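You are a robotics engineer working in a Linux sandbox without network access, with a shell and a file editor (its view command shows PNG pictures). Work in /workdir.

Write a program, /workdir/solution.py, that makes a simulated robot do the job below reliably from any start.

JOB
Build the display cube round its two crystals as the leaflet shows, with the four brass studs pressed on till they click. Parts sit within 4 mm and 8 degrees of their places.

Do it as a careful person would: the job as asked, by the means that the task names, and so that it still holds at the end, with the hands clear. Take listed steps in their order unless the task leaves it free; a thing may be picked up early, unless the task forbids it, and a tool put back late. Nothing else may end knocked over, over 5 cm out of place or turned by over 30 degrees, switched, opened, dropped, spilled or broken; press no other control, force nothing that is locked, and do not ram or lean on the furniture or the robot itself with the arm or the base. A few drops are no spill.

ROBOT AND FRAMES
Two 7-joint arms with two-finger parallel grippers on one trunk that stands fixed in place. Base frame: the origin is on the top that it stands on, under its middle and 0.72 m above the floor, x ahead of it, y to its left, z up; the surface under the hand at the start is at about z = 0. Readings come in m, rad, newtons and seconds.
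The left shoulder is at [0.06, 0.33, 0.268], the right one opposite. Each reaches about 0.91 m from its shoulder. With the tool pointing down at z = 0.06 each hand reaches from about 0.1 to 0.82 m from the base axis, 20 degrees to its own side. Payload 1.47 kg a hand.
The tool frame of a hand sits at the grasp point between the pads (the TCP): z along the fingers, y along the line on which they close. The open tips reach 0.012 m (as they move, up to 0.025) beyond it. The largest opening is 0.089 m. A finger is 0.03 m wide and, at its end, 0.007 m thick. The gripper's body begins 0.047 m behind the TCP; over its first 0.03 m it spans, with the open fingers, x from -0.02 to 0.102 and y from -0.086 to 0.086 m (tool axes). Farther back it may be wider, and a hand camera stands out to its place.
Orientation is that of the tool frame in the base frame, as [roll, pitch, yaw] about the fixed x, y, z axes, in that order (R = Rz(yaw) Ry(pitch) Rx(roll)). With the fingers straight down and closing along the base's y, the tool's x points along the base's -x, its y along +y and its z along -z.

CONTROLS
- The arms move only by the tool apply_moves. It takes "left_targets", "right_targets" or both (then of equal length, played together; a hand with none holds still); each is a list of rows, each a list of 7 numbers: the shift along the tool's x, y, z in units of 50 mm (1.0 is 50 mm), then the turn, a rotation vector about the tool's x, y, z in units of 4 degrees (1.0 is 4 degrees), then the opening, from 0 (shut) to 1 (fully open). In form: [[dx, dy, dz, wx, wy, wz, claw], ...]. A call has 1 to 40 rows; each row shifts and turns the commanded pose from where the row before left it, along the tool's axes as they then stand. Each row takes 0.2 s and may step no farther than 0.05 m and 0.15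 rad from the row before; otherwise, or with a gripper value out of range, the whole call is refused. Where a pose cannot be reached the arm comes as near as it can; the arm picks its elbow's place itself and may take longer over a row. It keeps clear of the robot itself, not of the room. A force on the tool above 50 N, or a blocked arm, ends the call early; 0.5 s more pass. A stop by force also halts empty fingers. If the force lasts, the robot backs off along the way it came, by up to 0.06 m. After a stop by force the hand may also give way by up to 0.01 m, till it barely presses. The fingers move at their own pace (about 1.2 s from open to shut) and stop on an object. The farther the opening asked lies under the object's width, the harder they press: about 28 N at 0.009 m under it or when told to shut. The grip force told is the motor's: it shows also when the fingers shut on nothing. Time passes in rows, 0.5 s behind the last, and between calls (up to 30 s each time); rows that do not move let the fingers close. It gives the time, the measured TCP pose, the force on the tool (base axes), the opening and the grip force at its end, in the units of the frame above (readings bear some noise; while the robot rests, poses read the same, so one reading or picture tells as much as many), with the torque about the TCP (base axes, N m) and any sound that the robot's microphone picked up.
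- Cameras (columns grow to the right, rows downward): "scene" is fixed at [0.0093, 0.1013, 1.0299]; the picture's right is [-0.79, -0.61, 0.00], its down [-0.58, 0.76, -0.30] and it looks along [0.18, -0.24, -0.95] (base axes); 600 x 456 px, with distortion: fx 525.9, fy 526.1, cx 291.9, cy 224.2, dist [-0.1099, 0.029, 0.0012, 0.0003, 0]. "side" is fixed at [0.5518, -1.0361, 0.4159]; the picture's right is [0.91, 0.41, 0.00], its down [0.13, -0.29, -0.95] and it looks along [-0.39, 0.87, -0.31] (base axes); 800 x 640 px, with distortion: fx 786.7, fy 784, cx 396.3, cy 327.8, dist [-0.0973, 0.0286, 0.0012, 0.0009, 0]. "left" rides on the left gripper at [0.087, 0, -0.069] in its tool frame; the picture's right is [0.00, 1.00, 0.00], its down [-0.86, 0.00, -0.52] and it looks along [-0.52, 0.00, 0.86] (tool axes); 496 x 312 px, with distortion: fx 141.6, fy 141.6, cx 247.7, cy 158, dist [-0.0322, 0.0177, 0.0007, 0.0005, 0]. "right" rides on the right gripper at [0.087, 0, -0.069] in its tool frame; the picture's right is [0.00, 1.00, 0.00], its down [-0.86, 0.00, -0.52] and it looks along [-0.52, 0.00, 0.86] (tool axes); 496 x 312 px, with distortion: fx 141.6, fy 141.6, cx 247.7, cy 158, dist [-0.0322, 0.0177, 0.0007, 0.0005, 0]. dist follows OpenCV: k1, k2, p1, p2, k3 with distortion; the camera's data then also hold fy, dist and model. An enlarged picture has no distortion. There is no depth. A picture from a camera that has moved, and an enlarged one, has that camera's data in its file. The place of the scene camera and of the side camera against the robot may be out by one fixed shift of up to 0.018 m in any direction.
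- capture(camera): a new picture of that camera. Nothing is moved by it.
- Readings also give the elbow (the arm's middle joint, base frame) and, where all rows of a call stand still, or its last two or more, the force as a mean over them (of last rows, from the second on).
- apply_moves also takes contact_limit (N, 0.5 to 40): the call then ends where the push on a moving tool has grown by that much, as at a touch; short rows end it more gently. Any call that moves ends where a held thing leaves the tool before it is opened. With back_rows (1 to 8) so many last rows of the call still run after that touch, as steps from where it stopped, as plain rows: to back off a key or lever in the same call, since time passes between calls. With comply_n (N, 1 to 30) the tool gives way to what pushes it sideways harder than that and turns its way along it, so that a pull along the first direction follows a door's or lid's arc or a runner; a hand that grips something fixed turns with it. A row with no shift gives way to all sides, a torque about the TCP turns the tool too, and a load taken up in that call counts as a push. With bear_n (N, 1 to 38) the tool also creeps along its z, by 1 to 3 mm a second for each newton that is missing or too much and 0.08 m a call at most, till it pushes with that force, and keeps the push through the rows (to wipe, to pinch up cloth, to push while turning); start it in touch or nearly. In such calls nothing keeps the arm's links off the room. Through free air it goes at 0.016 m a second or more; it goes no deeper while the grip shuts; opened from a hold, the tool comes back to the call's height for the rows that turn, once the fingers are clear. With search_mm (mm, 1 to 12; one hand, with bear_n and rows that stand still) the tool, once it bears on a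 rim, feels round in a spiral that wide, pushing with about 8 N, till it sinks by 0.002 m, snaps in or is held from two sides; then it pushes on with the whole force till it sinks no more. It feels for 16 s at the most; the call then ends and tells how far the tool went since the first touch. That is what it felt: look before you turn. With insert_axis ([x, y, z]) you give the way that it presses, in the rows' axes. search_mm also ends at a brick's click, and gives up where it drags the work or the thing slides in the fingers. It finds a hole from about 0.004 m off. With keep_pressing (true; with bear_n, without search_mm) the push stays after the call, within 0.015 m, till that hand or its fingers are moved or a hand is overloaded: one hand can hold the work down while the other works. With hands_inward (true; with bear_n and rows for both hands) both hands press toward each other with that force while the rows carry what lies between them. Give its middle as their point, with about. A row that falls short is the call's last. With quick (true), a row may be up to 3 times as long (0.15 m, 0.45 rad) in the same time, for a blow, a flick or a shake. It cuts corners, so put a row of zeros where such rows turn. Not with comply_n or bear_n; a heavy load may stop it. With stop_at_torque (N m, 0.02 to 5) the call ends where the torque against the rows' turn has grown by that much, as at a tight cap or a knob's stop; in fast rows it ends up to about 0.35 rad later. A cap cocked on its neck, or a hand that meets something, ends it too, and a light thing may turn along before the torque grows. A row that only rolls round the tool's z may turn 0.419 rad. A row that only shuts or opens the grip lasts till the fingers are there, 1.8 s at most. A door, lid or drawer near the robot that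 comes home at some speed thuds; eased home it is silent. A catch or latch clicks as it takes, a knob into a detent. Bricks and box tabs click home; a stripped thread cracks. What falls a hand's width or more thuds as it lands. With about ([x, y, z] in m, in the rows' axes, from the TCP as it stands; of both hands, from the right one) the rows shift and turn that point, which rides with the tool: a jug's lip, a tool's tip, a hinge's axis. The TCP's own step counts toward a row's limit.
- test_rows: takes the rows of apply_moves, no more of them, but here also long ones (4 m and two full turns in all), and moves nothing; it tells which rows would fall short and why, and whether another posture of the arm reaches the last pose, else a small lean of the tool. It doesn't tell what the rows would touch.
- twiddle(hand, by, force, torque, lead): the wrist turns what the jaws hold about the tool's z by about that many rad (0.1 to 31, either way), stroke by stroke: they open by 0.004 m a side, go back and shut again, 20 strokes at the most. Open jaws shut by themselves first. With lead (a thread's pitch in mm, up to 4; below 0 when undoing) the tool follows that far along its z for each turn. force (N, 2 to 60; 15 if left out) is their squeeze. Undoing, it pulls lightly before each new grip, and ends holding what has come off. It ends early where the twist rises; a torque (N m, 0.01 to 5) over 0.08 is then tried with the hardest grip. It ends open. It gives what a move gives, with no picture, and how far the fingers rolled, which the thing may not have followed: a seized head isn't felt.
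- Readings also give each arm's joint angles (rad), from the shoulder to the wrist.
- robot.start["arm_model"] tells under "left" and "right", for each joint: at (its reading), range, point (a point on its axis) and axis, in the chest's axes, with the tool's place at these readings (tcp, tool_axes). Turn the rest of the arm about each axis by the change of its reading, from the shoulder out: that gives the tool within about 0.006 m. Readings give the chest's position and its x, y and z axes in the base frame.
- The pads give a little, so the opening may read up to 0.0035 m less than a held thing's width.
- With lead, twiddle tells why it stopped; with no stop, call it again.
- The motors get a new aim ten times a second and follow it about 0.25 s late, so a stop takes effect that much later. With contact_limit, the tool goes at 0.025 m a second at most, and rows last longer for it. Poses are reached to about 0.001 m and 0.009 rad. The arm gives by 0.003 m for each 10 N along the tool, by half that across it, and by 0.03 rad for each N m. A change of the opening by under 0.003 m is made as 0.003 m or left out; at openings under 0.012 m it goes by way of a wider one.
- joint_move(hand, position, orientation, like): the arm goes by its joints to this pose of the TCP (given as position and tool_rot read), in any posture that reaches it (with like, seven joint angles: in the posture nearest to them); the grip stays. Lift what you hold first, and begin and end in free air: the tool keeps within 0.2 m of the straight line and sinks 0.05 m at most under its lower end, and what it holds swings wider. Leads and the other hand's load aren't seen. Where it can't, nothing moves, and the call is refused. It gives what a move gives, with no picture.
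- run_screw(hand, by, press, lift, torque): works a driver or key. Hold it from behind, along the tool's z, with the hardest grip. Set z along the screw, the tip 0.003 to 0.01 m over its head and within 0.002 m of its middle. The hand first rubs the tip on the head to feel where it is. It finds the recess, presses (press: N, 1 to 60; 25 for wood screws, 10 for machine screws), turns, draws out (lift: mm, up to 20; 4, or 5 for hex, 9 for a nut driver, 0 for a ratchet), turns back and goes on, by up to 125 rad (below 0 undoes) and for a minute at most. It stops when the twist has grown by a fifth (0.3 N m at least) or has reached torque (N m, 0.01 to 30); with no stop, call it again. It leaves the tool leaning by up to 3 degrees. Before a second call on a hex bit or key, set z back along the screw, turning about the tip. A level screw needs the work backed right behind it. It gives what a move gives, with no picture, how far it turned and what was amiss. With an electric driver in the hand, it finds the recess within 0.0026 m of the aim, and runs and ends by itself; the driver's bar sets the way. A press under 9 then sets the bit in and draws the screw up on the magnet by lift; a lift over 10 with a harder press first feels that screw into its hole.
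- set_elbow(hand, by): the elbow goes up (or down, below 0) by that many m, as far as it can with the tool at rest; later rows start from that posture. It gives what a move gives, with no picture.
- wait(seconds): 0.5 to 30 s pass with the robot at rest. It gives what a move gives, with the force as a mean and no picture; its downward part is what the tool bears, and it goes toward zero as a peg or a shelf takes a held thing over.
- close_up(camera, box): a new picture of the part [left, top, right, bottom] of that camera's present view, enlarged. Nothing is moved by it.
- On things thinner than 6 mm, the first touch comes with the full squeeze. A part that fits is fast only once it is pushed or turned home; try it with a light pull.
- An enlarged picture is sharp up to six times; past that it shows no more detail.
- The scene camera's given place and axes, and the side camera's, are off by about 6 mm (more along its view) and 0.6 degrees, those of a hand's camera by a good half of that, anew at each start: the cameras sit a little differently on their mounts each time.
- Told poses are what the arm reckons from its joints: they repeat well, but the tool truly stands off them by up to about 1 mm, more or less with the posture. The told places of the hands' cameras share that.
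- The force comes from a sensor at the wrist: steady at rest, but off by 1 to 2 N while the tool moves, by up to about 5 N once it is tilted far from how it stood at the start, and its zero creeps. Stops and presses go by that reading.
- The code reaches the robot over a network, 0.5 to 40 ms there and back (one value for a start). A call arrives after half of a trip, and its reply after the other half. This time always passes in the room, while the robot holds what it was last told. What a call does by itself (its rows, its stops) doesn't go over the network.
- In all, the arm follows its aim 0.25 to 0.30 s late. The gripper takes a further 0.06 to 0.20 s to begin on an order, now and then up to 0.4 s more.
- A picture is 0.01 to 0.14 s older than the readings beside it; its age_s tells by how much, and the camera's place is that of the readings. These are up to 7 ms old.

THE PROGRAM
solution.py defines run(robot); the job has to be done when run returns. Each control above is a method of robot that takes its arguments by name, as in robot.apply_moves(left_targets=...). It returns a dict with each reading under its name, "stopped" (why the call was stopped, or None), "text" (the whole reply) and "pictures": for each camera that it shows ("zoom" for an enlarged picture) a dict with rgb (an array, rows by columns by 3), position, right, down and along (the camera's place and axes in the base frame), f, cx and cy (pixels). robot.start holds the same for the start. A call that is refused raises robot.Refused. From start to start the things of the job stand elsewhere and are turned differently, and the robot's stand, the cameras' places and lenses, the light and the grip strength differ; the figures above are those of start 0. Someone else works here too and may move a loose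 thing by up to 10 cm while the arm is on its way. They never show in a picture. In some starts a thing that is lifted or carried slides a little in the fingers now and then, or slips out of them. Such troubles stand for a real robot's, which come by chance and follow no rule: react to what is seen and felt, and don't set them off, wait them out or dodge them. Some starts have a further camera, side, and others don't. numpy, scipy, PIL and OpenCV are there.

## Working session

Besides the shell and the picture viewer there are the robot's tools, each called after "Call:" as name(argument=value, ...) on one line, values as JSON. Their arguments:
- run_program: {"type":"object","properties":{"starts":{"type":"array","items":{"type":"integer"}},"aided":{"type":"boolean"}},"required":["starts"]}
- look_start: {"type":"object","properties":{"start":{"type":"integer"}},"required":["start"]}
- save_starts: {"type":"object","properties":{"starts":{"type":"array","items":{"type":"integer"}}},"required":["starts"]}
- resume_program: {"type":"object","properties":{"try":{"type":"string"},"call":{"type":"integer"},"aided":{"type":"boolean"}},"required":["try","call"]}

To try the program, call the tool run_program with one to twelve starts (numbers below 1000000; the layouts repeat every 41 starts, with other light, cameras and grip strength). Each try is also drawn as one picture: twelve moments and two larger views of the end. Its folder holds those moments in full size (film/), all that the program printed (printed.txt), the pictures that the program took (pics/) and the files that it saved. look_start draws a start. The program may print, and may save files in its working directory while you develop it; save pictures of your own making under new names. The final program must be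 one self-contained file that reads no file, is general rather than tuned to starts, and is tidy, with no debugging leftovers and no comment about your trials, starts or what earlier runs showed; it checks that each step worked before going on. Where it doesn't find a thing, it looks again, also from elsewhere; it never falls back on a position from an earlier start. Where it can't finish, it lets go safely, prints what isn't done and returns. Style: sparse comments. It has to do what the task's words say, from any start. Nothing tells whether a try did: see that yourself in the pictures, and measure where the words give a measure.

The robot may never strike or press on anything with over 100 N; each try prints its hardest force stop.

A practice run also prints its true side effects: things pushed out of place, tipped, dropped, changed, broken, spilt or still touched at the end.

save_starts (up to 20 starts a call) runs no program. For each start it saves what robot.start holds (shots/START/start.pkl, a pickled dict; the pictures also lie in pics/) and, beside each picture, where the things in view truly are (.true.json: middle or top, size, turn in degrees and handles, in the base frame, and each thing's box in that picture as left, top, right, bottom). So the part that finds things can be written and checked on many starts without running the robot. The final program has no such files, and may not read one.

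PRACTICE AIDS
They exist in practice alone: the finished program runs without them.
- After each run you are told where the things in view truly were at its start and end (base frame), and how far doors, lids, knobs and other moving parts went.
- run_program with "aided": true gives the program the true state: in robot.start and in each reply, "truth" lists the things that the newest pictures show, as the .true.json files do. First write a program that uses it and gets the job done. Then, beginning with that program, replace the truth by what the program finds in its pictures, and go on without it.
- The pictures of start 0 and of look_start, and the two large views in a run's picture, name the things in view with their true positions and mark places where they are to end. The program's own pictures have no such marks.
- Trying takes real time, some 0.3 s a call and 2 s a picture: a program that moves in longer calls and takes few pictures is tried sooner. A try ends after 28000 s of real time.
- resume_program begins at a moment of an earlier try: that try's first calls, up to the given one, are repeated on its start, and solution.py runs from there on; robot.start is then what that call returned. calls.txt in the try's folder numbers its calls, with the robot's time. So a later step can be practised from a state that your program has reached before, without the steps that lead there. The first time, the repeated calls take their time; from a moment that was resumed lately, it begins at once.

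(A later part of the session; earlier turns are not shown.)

```bash
cd /workdir && ls && wc -l src/* final_a.py
```

```text
big.py
big2.py
build.sh
carve.pkl
dev.py
ed.py
ev.sh
ex.py
ex2.py
ex3.py
fb.py
final.sh
final_a.py
fr.py
hp.py
ld.py
ld2.py
lg.sh
lib.py
lint.py
lk.py
ly.py
ly2.py
ly3.py
ly4.py
ly5.py
ly6.py
ly7.py
ly8.py
ly9.py
mc.py
mc1.txt
meas.py
mos.py
moved.py
ms.py
o_base.txt
o_even.txt
o_new.txt
o_odd.txt
o_syn.txt
off.py
off2.py
pics
pr.py
pr2.py
pr3.py
pr4.py
pr5.py
rf.py
rf2.py
rk.py
runs
sh1.py
sh2.py
shots
slides.py
sm.py
sm2.py
solution.py
src
src_bak1
src_bak2
src_bak3
src_bak4
start0
syn.py
syn2.py
syn3.py
syn4.py
tt.py
v1.py
w11.py
w17.py
w17b.py
w35.py
why.py
   200 src/a_kin.py
   237 src/b_plan.py
   168 src/c_arm.py
   277 src/d_view.py
    46 src/dbg.py
   184 src/e_parts.py
   251 src/f_world.py
   209 src/g_see.py
   110 src/h_move.py
   320 src/hh_find.py
   553 src/i_job.py
   275 src/old_job.txt
    33 src/old_stub.py
    49 src/t1.py
    18 src/t2.py
    44 src/t3.py
    21 src/t4.py
     7 src/t5.py
    16 src/t6.py
    29 src/t7.py
    29 src/t8.py
    34 src/t9.py
    25 src/thead.py
  2326 final_a.py
  5461 total
```

```bash
cd /workdir && cp final_a.py solution.py && cat src/i_job.py
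```

```text
# ---------------------------------------------------------------- handling parts

class Load:
    def __init__(self, part, way, pose):
        self.part, self.way, self.pose, self.home = part, way, pose, part.pose
        self.across = 1 if way.grip.yaw == ALONG else 0  # the part's axis along which the fingers close
        self.box = self.view = self.taken = None  # a picture of it in the hand, and its pose then
        self.slide, self.fits = 0.0, False
        self.turn = np.eye(4)  # how it is to stand in its place

    def tool_at(self, place, height, aside=(0, 0)):
        """The tool's pose with the part so far above its place, and beside it."""
        return moved(place.pose() @ flat(*aside) @ self.turn @ inv(self.pose), height * UP)


class Handler(Finder):
    def sight(self, arm, part):
        """Measures a loose part from where the hand is; tells whether it is there."""
        kind = part.kind
        view = arm.zoom(round_about(part.corners(), .012))
        turns = [0] if kind.round else np.radians(np.arange(-90, 90, 7.5) if kind is CLIP else [-4, -2, 0, 2, 4])
        reach, give = .012, (.003, .003, 1e-5, 1e-4, 1e-4, 1e-4 if kind.round else .06)
        if kind.upright_pane:
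            reach, give = (.01, 0), (.003, 1e-4, 1e-5, 1e-4, .02, .06)
        if kind is LYING:
            reach, turns, give = 0, [0], (.0007, .003, .003, .03, .007, .007)
        _, pose = sweep(kind.shape, [view], part.pose, reach, .001, turns)
        pose, quality = fit(kind.shape, [view], pose, give)
        snap("sight " + kind.name, view, (kind.shape, pose))  # DEBUG
        log("  sight", kind.name, mm(pose), "off", mm(inv(part.pose) @ pose), round(_, 2), round(quality, 2), terr(kind, pose))  # DEBUG
        if quality > .45:
            part.pose = pose
        return quality > .45

    def pick(self, parts, plan):
        """Takes up one of the parts as plan says; gives the arm and the rest of the plan."""
        for _ in range(5):
            part, way, *onward = plan(parts)
            parts, kind, arm = [part], part.kind, way.arm
            log("pick", kind.name, round(np.degrees(kind.lean)), arm.name, way.tilt, way.grip.width, round(way.opening - way.grip.width, 3), "relay" if onward[0] is not None else "", onward[1:], max(a.reply["time"] for a in self.arms))  # DEBUG
            self.send(arm, way.posture, way.opening)
            planned = part.pose
            if not self.sight(arm, part):
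                arm.barred.append(planned @ way.tool)
                raise Lost(part)
            if norm(planned[:3, 3] - part.at) < .004 and norm(turn_between(planned, part.pose)) < .08:
                break
        goal = part.pose @ way.tool
        outside = moved(goal, way.away)
        if arm.glide(outside) and arm.glide(goal, contact_limit=6):
            arm.grip(0)
            if kind.round:
                part.pose = part.pose @ flat(0, 0, way.yaw - ACROSS)
            arm.load = Load(part, way, inv(arm.T) @ part.pose)
        log("  gap", arm.gap, arm.force, mm(inv(goal) @ arm.T), arm.reply["stopped"])  # DEBUG
        if not (arm.load and arm.holding()):
            arm.load = None
            arm.barred.append(goal)
            arm.grip(way.opening)
            arm.glide(outside)
            raise Lost(part)
        self.centre_load(arm)
        arm.glide(outside, step=.012)
        log("  lifted", arm.gap, arm.force, arm.reply["stopped"])  # DEBUG
        self.confirm_hold(arm)
        mishap(self, arm, None)  # DEBUG
        return arm, *onward

    def centre_load(self, arm):
        """The fingers square the part up and centre it; the picture tells where along them it lies."""
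        load = arm.load
        kind, side = load.part.kind, load.across
        pose = load.pose.copy()
        pose[1, 3] = 0
        axis = pose[:3, side] * np.sign(pose[1, side])
        if load.way.grip.yaw is not None or kind.round:
            pose[:3, :3] = rot(np.cross(axis, [0, 1, 0])) @ pose[:3, :3]
        load.box = arm.camera_at(arm.T).box_round(round_about(load.part.corners(), .008))
        load.view = arm.view(load.box)
        give = vec(.001, 1e-5 if kind.upright_pane else .001, 1e-5, 1e-4, 1e-4, 1e-4)
        give[side] = .0005
        seen, quality = fit(kind.shape, [load.view], arm.T @ pose, give)
        snap("grip " + kind.name, load.view, (kind.shape, seen))  # DEBUG
        log("  grip", mm(inv(arm.T @ pose) @ seen), round(quality, 2), terr(kind, seen))  # DEBUG
        load.pose = inv(arm.T) @ seen if quality > .45 else pose
        load.taken = arm.T @ load.pose

    def check_load(self, arm):
        """Notes how far the part has slid in the fingers; of a pane it only tells whether it is as it was."""
        self.confirm_hold(arm)
        load = arm.load
        if load.part.kind is LYING:
            return self.check_swing(arm)
        view = arm.view(load.box)
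        slide, alike = slide_between(load.part.kind.shape, load.taken, load.view, view)
        if alike > .3 and not load.part.kind.upright_pane:
            load.pose = inv(arm.T) @ moved(arm.T @ load.pose, (load.slide - slide) * UP)
            load.slide = slide
        if load.part.kind is TOP:
            self.check_turn(arm, view)
        snap("load " + load.part.kind.name, view, (load.part.kind.shape, arm.T @ load.pose))  # DEBUG
        log("  load", round(slide * 1e3, 1), round(alike, 2), arm.gap, terr(load.part.kind, arm.T @ load.pose))  # DEBUG
        return alike > .45 and abs(slide) < .0012

    @staticmethod
    def check_turn(arm, view):
        """Notes how far the top pane has turned about its round knob."""
        pose = arm.T @ arm.load.pose
        _, seen = sweep(TOP.shape, [view], pose, 0, .001, np.radians(np.linspace(-20, 20, 81)))
        seen, quality = fit(TOP.shape, [view], seen, (.0005, .0005, .001, .01, .01, .02))
        turn = yaw_of(inv(pose) @ seen)
        log("  turn", mm(inv(pose) @ seen), round(quality, 2))  # DEBUG
        if quality > .6 and abs(turn) > .012:
            arm.load.pose = arm.load.pose @ flat(0, 0, turn)

    @staticmethod
    def check_swing(arm):
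        """Measures a pane that hangs by its tabs and may have swung about them; tells whether it was seen."""
        shape, pose, hinge = LYING.shape, arm.T @ arm.load.pose, frame(arm.load.way.grip.hold * UP)
        view = arm.zoom(round_about(put(pose, shape.corners), .04))
        starts = [pose @ hinge @ frame(R=rot([0, swing, 0])) @ inv(hinge) for swing in np.linspace(-.6, .6, 61)]
        _, seen = max((sweep(shape, [view], start, .002, .001, axes=(1, 2)) for start in starts), key=lambda f: f[0])
        seen, quality = fit(shape, [view], seen, (.002, .0005, .002, .01, .02, .01))
        snap("swing", view, (shape, seen))  # DEBUG
        log("  swing", mm(inv(pose) @ seen), round(quality, 2), terr(LYING, seen))  # DEBUG
        if quality > .5:
            arm.load.pose = inv(arm.T) @ seen
        return quality > .5

    def check_foot(self, arm):
        """Measures the foot of a pane that hangs from the fingers."""
        kind, pose = arm.load.part.kind, arm.T @ arm.load.pose
        shape, ends = foot_shape(kind), put(pose, np.outer([-.5, .5], [0, kind.body[0][1], 0]))
        view = arm.zoom(ends[[np.argmin(norm(ends - put(arm.T, arm.eye[:3, 3])))]])
        _, seen = sweep(shape, [view], pose, (.001, .009), .0005)
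        seen, quality = fit(shape, [view], seen, (.0005, .002, 1e-5, 1e-5, 1e-5, 1e-5), (.001, .0007))
        snap("foot " + kind.name, view, (shape, seen))  # DEBUG
        log("  foot", mm(inv(pose) @ seen), round(quality, 2), terr(kind, seen))  # DEBUG
        if quality > .5:
            arm.load.pose = inv(arm.T) @ seen

    def bring(self, arm, target, any_turn=False, tilt=None):
        """Carries the load to above its place; gives the way in and out there."""
        load = arm.load
        grip, part = load.way.grip, load.part
        self.make_room(arm)
        yaws, tilt = self.yaws(None if any_turn else grip.yaw), load.way.tilt if tilt is None else tilt
        way = self.way(arm, part, target, grip, yaws, tilt) or self.way(arm, part, target, grip, yaws, tilt, TIGHT)
        if not way:
            raise Stuck(f"the {part.kind.name} can't be brought to its place")
        self.travel(arm, way.posture)
        load.turn = flat(0, 0, way.yaw - (ACROSS if part.kind.round else load.way.yaw))
        return way

    def let_go(self, arm, way):
        load = arm.load
        arm.press(arm.T, 1)
        self.confirm_hold(arm)
        load.part.pose = arm.T @ load.pose
        arm.grip(way.opening)
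        arm.load = None
        arm.glide(moved(arm.aim, way.away), step=.012)

    def set_down(self, arm, spot):
        part = arm.load.part
        way = self.bring(arm, spot, any_turn=part.kind not in PANES)
        for height in {LYING: (.026, .006), SIDE: [.026], MIRROR: [.026]}.get(part.kind, [.008]):
            self.check_load(arm)
            goal = spot @ arm.load.turn @ inv(arm.load.pose)
            arm.glide(moved(goal, height * UP), contact_limit=6)
        arm.glide(moved(goal, -.005 * UP), step=.001, contact_limit=3)
        log("  set down", mm(inv(spot @ arm.load.turn) @ arm.T @ arm.load.pose), arm.force, arm.reply["stopped"])  # DEBUG
        self.let_go(arm, way)
        part.kind, part.pose = part.kind.base, flat(*part.at[:2], yaw_of(part.pose), spot[2, 3])

    def move_out(self, part, spots):
        self.set_down(*self.pick([part], lambda _: self.shift_plan(part, spots)))

    def stand_up(self, part):
        """Turns a fallen part toward upright, about the line on which the fingers close, and sets it down."""
        arm, spot, tilt = self.pick([part], lambda _: self.turn_plan(part))
        way = self.bring(arm, spot, True, tilt)
        self.confirm_hold(arm)
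        goal = spot @ way.tool
        goal = moved(goal, -put(goal @ arm.load.pose, part.kind.shape.corners)[:, 2].min() * UP)
        arm.glide(moved(goal, .012 * UP), contact_limit=6)
        arm.glide(moved(goal, -.005 * UP), step=.001, contact_limit=3)
        log("  stood", mm(inv(goal) @ arm.T), arm.force, arm.reply["stopped"])  # DEBUG
        snap("stood", arm.view(arm.load.box), (part.kind.shape, arm.T @ arm.load.pose))  # DEBUG
        self.let_go(arm, way)
        part.pose = flat(*part.at[:2])
        raise Lost(part)

    def shove(self, part):
        """Slides a part that no hand can take toward the open; failing that, allows the failed grips again."""
        stroke = self.drag_plan(part) if part.kind is LYING else part.kind.base in SMALL and self.shove_plan(part)
        if not stroke:
            if not any(arm.shunned or arm.barred for arm in self.arms):
                raise Trouble(f"no hand can take the {part.kind.name}")
            for arm in self.arms:
                arm.shunned, arm.barred = [], []
            return
        arm, posture, start, stop, end = stroke
        log("shove", part.kind.name, arm.name, mm(part.pose), mm(start), mm(stop))  # DEBUG
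        self.send(arm, posture, DRAG_GAP * (part.kind is LYING))
        if part.kind is LYING:
            arm.glide(start, contact_limit=3)
            snap("drag", arm.view(), (LYING.shape, part.pose))  # DEBUG
            log("  drag from", mm(arm.T), arm.force, arm.reply["stopped"])  # DEBUG
            arm.wipe(stop @ inv(start) @ arm.aim, 6)
            snap("dragged", arm.view(), (LYING.shape, end))  # DEBUG
            part.pose = end
        elif arm.glide(start, contact_limit=5) and arm.glide(stop, step=.004, contact_limit=6):
            part.pose = end
            arm.glide(moved(stop, .004 * unit((start - stop)[:3, 3])))
        arm.barred.append(start)
        log("  shoved", mm(arm.T), arm.force, arm.reply["stopped"])  # DEBUG
        arm.glide(moved(arm.aim, .06 * UP), step=.012)
        raise Lost(part)

    def put_aside(self, arm):
        """Sets the load down again: a pane in its slot, anything else on an open spot or where it came from."""
        load = arm.load
        for spot in ([] if load.part.kind in PANES else self.free_spots(load.part)) + [load.home]:
            try:
                return self.set_down(arm, spot)
            except (Stuck, NoWay):
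                continue
        raise Trouble(f"there is nowhere to put the {load.part.kind.name}")

    @staticmethod
    def lay_down(arm):
        """Lowers the load where it is till it touches, and lets go."""
        arm.glide(moved(arm.T, -arm.T[2, 3] * UP), step=.01, contact_limit=3)
        arm.load.part.pose, arm.load = arm.T @ arm.load.pose, None
        arm.grip(arm.gap + .012)

    def withdraw(self, arm):
        self.rise(arm)
        self.make_room(arm.other)


# ---------------------------------------------------------------- the job

class Place:
    """Where one part belongs: on the part of another place, or midway between several."""

    def __init__(self, kind, bases, offset):
        self.kind, self.bases, self.offset = kind, bases, offset
        self.part, self.clicked = None, False

    def holds(self, part):
        off = inv(self.pose()) @ part.pose
        square = lean_of(off) < .04 and (self.kind.round or abs(wrap(yaw_of(off), np.pi)) < .12)
        return part.kind is self.kind and norm(off[:2, 3]) < .004 and abs(off[2, 3]) < .004 and square

    def pose(self):
        poses = [base.part.pose @ self.offset for base in self.bases]
        at = np.array([T[:3, 3] for T in poses])
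        if len(poses) == 1:
            return flat(*at[0, :2], yaw_of(poses[0]), at[0, 2])
        along = at[2:].mean(0) - at[:2].mean(0)
        return flat(*at.mean(0)[:2], np.arctan2(along[1], along[0]), at[:, 2].mean())


class Job(Handler):
    def __init__(self, robot):
        super().__init__(robot)
        self.ground = ground = Place(PLINTH, [], None)
        self.unseated = None
        sides = [Place(SIDE, [ground], flat(x, 0, 0, FLOOR)) for x in (-SIDE_X, SIDE_X)]
        clips = [Place(CLIP, [side], flat(0, y, 0, PANE_HEIGHT)) for side in sides for y in (-TAB_Y, TAB_Y)]
        self.places = [Place(TALL, [ground], flat(-RING_X, RING_Y, 0, FLOOR)),
                       Place(SQUAT, [ground], flat(RING_X, RING_Y, 0, FLOOR)),
                       Place(MIRROR, [ground], flat(0, BACK_Y, np.pi / 2, FLOOR)), *sides, *clips,
                       Place(TOP, clips, flat(0, 0, 0, CLIP_BODY)),
                       *[Place(STUD, [clip], flat(0, 0, 0, CLIP_BODY + GLASS)) for clip in clips]]

    def measure(self, part, view, reach):
        """Measures the plinth, or a part that is already on it; tells whether it was seen."""
        kind, screens, windows = part.kind, self.screens(part), (.0015, .001, .0007)
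        give = {PLINTH: vec(.001, .001, 1e-5, 1e-5, 1e-5, .005), SIDE: vec(.0005, .001, 1e-5, 1e-5, .015, .005),
                CLIP: vec(.002, .002, 1e-5, 1e-5, 1e-5, .02), TOP: vec(.002, .002, .001, .005, .005, .01)
                }.get(kind, vec(.001, .001, .001, .01, .01, 1e-5 if kind.round else .01))
        if kind.upright_pane and abs(put(inv(part.pose), view.T[:3, 3])[0]) < .03:
            give[1], reach = 1e-5, (reach, 0)
        pose, quality = fit(kind.shape, [view], part.pose, give, windows, screens)
        _, start = sweep(kind.shape, [view], part.pose, reach, .001, screens=screens)
        other, merit = fit(kind.shape, [view], start, give, windows, screens)
        if merit > quality + .12:
            pose, quality = other, merit
        snap("measure " + kind.name, view, (kind.shape, pose))  # DEBUG
        log("  measure", kind.name, mm(inv(self.the(PLINTH).pose) @ pose), round(quality, 2), terr(kind, pose))  # DEBUG
        if quality > .4:
            self.shift(part, pose)
        return quality > .4

    def measure_bases(self, arm, place):
        view = arm.zoom(round_about(np.vstack([base.part.corners() for base in place.bases]), .005))
        for base in place.bases:
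            self.measure(base.part, view, .003)

    def height_left(self, arm, place):
        self.confirm_hold(arm)
        log("  at", mm(inv(place.pose() @ arm.load.turn) @ arm.T @ arm.load.pose), arm.force, arm.gap)  # DEBUG
        return (arm.T @ arm.load.pose)[2, 3] - place.pose()[2, 3]

    def feel_foot(self, arm, place):
        """Touches both ends of the channel with a pane's foot, which tells how the pane hangs in the fingers."""
        load, depth, aside, touches = arm.load, place.kind.depth, .012, []
        arm.glide(moved(arm.aim, max(depth + .045 - self.height_left(arm, place), 0) * UP))
        height = depth + .045
        for along in (-aside, aside):
            arm.glide(load.tool_at(place, height, (0, along)), contact_limit=6)
            arm.glide(load.tool_at(place, depth - .008, (0, along)), step=.0015, contact_limit=3)
            touches.append(self.height_left(arm, place))
            height = touches[0] + .013
            arm.glide(load.tool_at(place, touches[-1] + .013, (0, along)))
        turn = (touches[0] - touches[1]) / (place.kind.body[0][1] - 2 * aside + .004)
        grip = frame(load.way.grip.hold * UP)
        swing = frame(R=rot([turn * (abs(turn) > .012) * np.sign(load.turn[0, 0]), 0, 0]))
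        load.pose = load.pose @ grip @ swing @ inv(grip) @ frame((depth - np.mean(touches)) * UP)
        load.view, load.taken = arm.view(load.box), arm.T @ load.pose
        log("  felt", np.round(touches, 4), round(np.degrees(turn), 1), terr(place.kind, load.taken))  # DEBUG

    def lower_pane(self, arm, place):
        """Lowers a pane into its channel, moving away from an end that it comes down on."""
        load, depth, along = arm.load, place.kind.depth, 0.0
        for n, across in enumerate(.001 * vec(0, 0, -1, 1, 0, -1, 1, 0, -1, 1)):
            if not self.check_load(arm) or n in (4, 7):
                self.feel_foot(arm, place)
                along = 0.0
            arm.glide(load.tool_at(place, depth + .018, (across, along)), contact_limit=6)
            self.check_foot(arm)
            self.measure_bases(arm, place)
            arm.settle(load.tool_at(place, depth + .016, (across, along)))
            mouth = place.pose()[:3, 3] + depth * UP
            unburdened, hanging = arm.force, arm.twist_about(mouth)
            arm.glide(load.tool_at(place, -.003, (across, along)), step=.001, contact_limit=3)
            arm.bear_down(load.tool_at(place, 0, (across, along)), 4, unburdened)
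            if self.height_left(arm, place) < depth - .009:
                return True
            twist = (arm.twist_about(mouth) - hanging) @ place.pose()[:3, 0]
            along -= .0012 * np.sign(twist) * (abs(twist) > .04)
            log("  MISSED", twist, along)  # DEBUG
            arm.glide(moved(arm.aim, .03 * UP), step=.005)
        return False

    def lower_part(self, arm, place):
        """Lowers a part into its ring or onto its tab or pins, trying round about if it doesn't go down."""
        load, kind = arm.load, place.kind
        play, rest = .0035 if kind is STUD else .002, np.inf

        def short():
            if self.height_left(arm, place) > play:
                self.check_load(arm)
            return self.height_left(arm, place)

        for aside in .0013 * vec([0, 0], [0, 0], [0, 1], [0, -1], [1, 0], [-1, 0], [0, 2], [0, -2], [2, 0], [-2, 0]):
            self.check_load(arm)
            arm.glide(load.tool_at(place, kind.depth + .018, aside), contact_limit=6)
            self.check_load(arm)
            self.measure_bases(arm, place)
            arm.settle(load.tool_at(place, kind.depth + .016, aside))
            unburdened, goal = arm.force, load.tool_at(place, -.003, aside)
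            arm.glide(goal, step=.001, contact_limit=3)
            if short() < kind.depth - .002 or kind in SMALL:
                for force in (4, 7):
                    goal = arm.bear_down(goal, force, unburdened)
                if short() > play + .001 and kind in SMALL:
                    arm.feel_in(10)
                before, rest = rest, short()
                if rest < play + .002 * (abs(rest - before) < .0007):  # the same depth twice may be its seat, too
                    return True
            log("  MISSED")  # DEBUG
            arm.glide(moved(arm.aim, .015 * UP), step=.005)
        return False

    def fit_in(self, arm, place):
        part, plinth = arm.load.part, self.the(PLINTH)
        kind = part.kind
        way = self.bring(arm, place.pose())
        if not self.measure(plinth, arm.zoom(plinth.corners()), .006):
            arm.shunned.append(way.posture)
            raise Lost(plinth)
        arm.heard = ""
        if not (self.lower_pane if kind.upright_pane else self.lower_part)(arm, place):
            arm.glide(arm.load.tool_at(place, kind.lift), step=.012)
            raise Stuck(f"the {kind.name} doesn't go in")
        self.let_go(arm, way)
        part.pose = moved(part.pose, (place.pose()[2, 3] - part.at[2]) * UP)
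        place.clicked = "snap" in arm.heard
        if not self.measure(part, arm.zoom(round_about(part.corners(), .01)), .003) and not kind.upright_pane:
            raise Lost(part)
        self.finish(arm, part, place)

    def finish(self, arm, part, place):
        if part.kind.upright_pane:
            self.inspect(arm, part, place)
        if part.kind is STUD and not place.clicked:
            self.click_home(arm, part)
        part.placed, place.part = True, part

    def inspect(self, arm, pane, place):
        """Looks at a pane from the side, to see that it stands square in its channel and where along it."""
        plinth = self.the(PLINTH)
        sides = [down(yaw_of(pane.pose) + askew + side, tilt)
                 for askew, tilt, side in product((0, .4, -.4), (0, .3, -.3), (0, np.pi))]
        goals = [frame(pane.at + .06 * UP - R @ vec(-.025, 0, .135), R) for R in sides]
        found = self.space(arm, .012).postures(goals, arm.q)
        if not found:
            return
        self.send(arm, min(found, key=lambda f: f[2] + .05 * f[0])[1])
        self.measure(plinth, arm.zoom(plinth.corners()), .003)
        view, shape, screens = arm.zoom(round_about(pane.corners(), .015)), pane.kind.shape, self.screens()
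        seat = place.pose() @ flat(0, 0, np.pi * (abs(wrap(yaw_of(pane.pose) - yaw_of(place.pose()))) > 1))
        pose, quality = fit(shape, [view], seat, (.0003, .002, 1e-5, 1e-5, .015, .005), screens=screens)
        turns, give = np.radians(range(-14, 15, 2)), (.0003, .002, .002, .03, .01, .005)
        _, start = sweep(shape, [view], moved(seat, .011 * UP), .012, .002, turns, screens, (1, 2))
        other, merit = fit(shape, [view], start, give, (.003, .002, .001, .0007), screens)
        snap("inspect", view, (shape, pose))  # DEBUG
        log("  inspect", mm(inv(seat) @ pose), round(quality, 2), terr(pane.kind, pose), mm(inv(seat) @ other), round(merit, 2))  # DEBUG
        if merit > max(quality + .15, .45) and (lean_of(other) > .05 or other[2, 3] > seat[2, 3] + .005):
            pane.pose = other
            raise Stuck(f"the {pane.kind.name} isn't down in its channel")
        if quality > .4:
            pane.pose = pose

    def click_home(self, arm, stud):
        """Presses the stud on with the shut fingertips."""
        R, above, arm.heard = arm.aim[:3, :3], arm.aim, ""
        for _ in range(2):
            pose = frame(stud.at + STUD.height * UP - R @ fingertip(R), R)
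            arm.grip(0)
            arm.glide(moved(pose, .012 * UP))
            arm.glide(moved(pose, -.004 * UP), step=.002, contact_limit=4)
            log("  touch", mm(inv(pose) @ arm.T), arm.force)  # DEBUG
            for force in (7, 13, 19, 25, 31, 36):
                arm.press(pose, force)
                log("  press", force, mm(inv(pose) @ arm.T), arm.force)  # DEBUG
                if "snap" in arm.heard:
                    break
            arm.press(pose, 1)
            arm.glide(above)
            arm.grip(.04)
            self.measure(stud, arm.zoom(round_about(stud.corners(), .01)), .003)
            if "snap" in arm.heard:
                return
        raise Stuck("the stud doesn't click")

    def fetch(self, place):
        """Takes up a part for this place, or does what has to come before that."""
        target = place.pose()
        loose = sorted((p for p in self.every(place.kind) if not p.placed), key=lambda p: norm(p.at - target[:3, 3]))
        fallen = [p for p in loose if p.kind is not place.kind]
        if place.holds(loose[0]) and loose[0] is not self.unseated:
            _, way, _ = self.plan(loose[:1], target)
            self.send(way.arm, way.posture, way.opening)
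            self.finish(way.arm, loose[0], place)
        elif fallen and place.kind is SIDE:
            self.move_out(fallen[0], self.free_spots(fallen[0]))
        elif fallen:
            self.stand_up(fallen[0])
        else:
            arm, spot = self.pick(loose, lambda parts: self.plan(parts, target))
            arm.load.fits = spot is None
            if spot is not None:
                self.set_down(arm, spot)

    def clear_site(self):
        """Moves a small part that the walls would put out of reach to an open spot; tells whether there was one."""
        for part in self.every(CLIP) + self.every(STUD):
            self.parts.append(Part(CUBE, self.the(PLINTH).pose))
            spots = [] if part.kind.lean or self.in_reach(part, TIGHT) else self.free_spots(part)
            self.parts.pop()
            if spots and self.in_reach(part, AWKWARD):
                self.move_out(part, spots)
                return True
        return False

    def hints(self, part, place):
        """Where a part that has just been lost is likely to be."""
        near = part.kind is place.kind and norm((part.at - place.pose()[:3, 3])[:2]) < .03
        return [place.pose()] if near else [part.pose] if part.kind.base in SMALL else []

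    def step(self, place):
        arm = next((a for a in self.arms if a.load), None)
        if self.lost and (arm is None or self.lost[0].kind is PLINTH):
            self.find_again(self.hints(self.lost[0], place))
        elif arm and (self.lost or not arm.load.fits):
            self.put_aside(arm)
        elif arm:
            self.fit_in(arm, place)
        elif all(part.placed for part in self.every(place.kind)):
            self.look_for(place.kind)
        else:
            try:
                if not (place.kind in (TALL, MIRROR) and self.clear_site()):
                    self.fetch(place)
            except OutOfReach as trouble:
                self.shove(trouble.part)

    def build(self):
        self.prepare()
        self.ground.part = self.the(PLINTH)
        self.places = self.places[:CUT]  # DEBUG
        for place in self.places:
            doom(self.robot, place)  # DEBUG
            for _ in range(24):
                try:
                    self.step(place)
                except Lost as trouble:
                    log("LOST", trouble)  # DEBUG
                    tell(self.robot, trouble.part.kind.name)  # DEBUG
                    self.lost += [trouble.part] * (trouble.part not in self.lost)
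                except Stuck:
                    log("TROUBLE", __import__("sys").exc_info()[1])  # DEBUG
                    self.unseated = min(self.every(place.kind), key=lambda p: norm(p.at - place.pose()[:3, 3]))
                    for arm in self.arms:
                        if arm.load:
                            arm.load.fits = False
                except (NoWay, self.robot.Refused):
                    log("TROUBLE", __import__("sys").exc_info()[1])  # DEBUG
                    continue
                if place.part:
                    break
            else:
                raise Trouble(f"the {place.kind.name} doesn't get to its place")

    def stand_back(self):
        """Sets down what a hand still holds and takes both hands away."""
        for arm in sorted(self.arms, key=lambda a: a.load is None):
            for action in (self.put_aside, self.lay_down, self.withdraw):
                try:
                    if arm.load or action == self.withdraw:
                        action(arm)
                except Exception as trouble:
                    print(trouble)


def run(robot):
    robot = Spy(robot)  # DEBUG
    job = Job(robot)
    try:
        job.build()
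    except Exception as trouble:
        print("stopped:", trouble)
        log(__import__("traceback").format_exc())  # DEBUG
    job.stand_back()
    left = [place.kind.name for place in job.places if place.part is None]
    print("not done: " + ", ".join(left) if left else "the cube is built")
```

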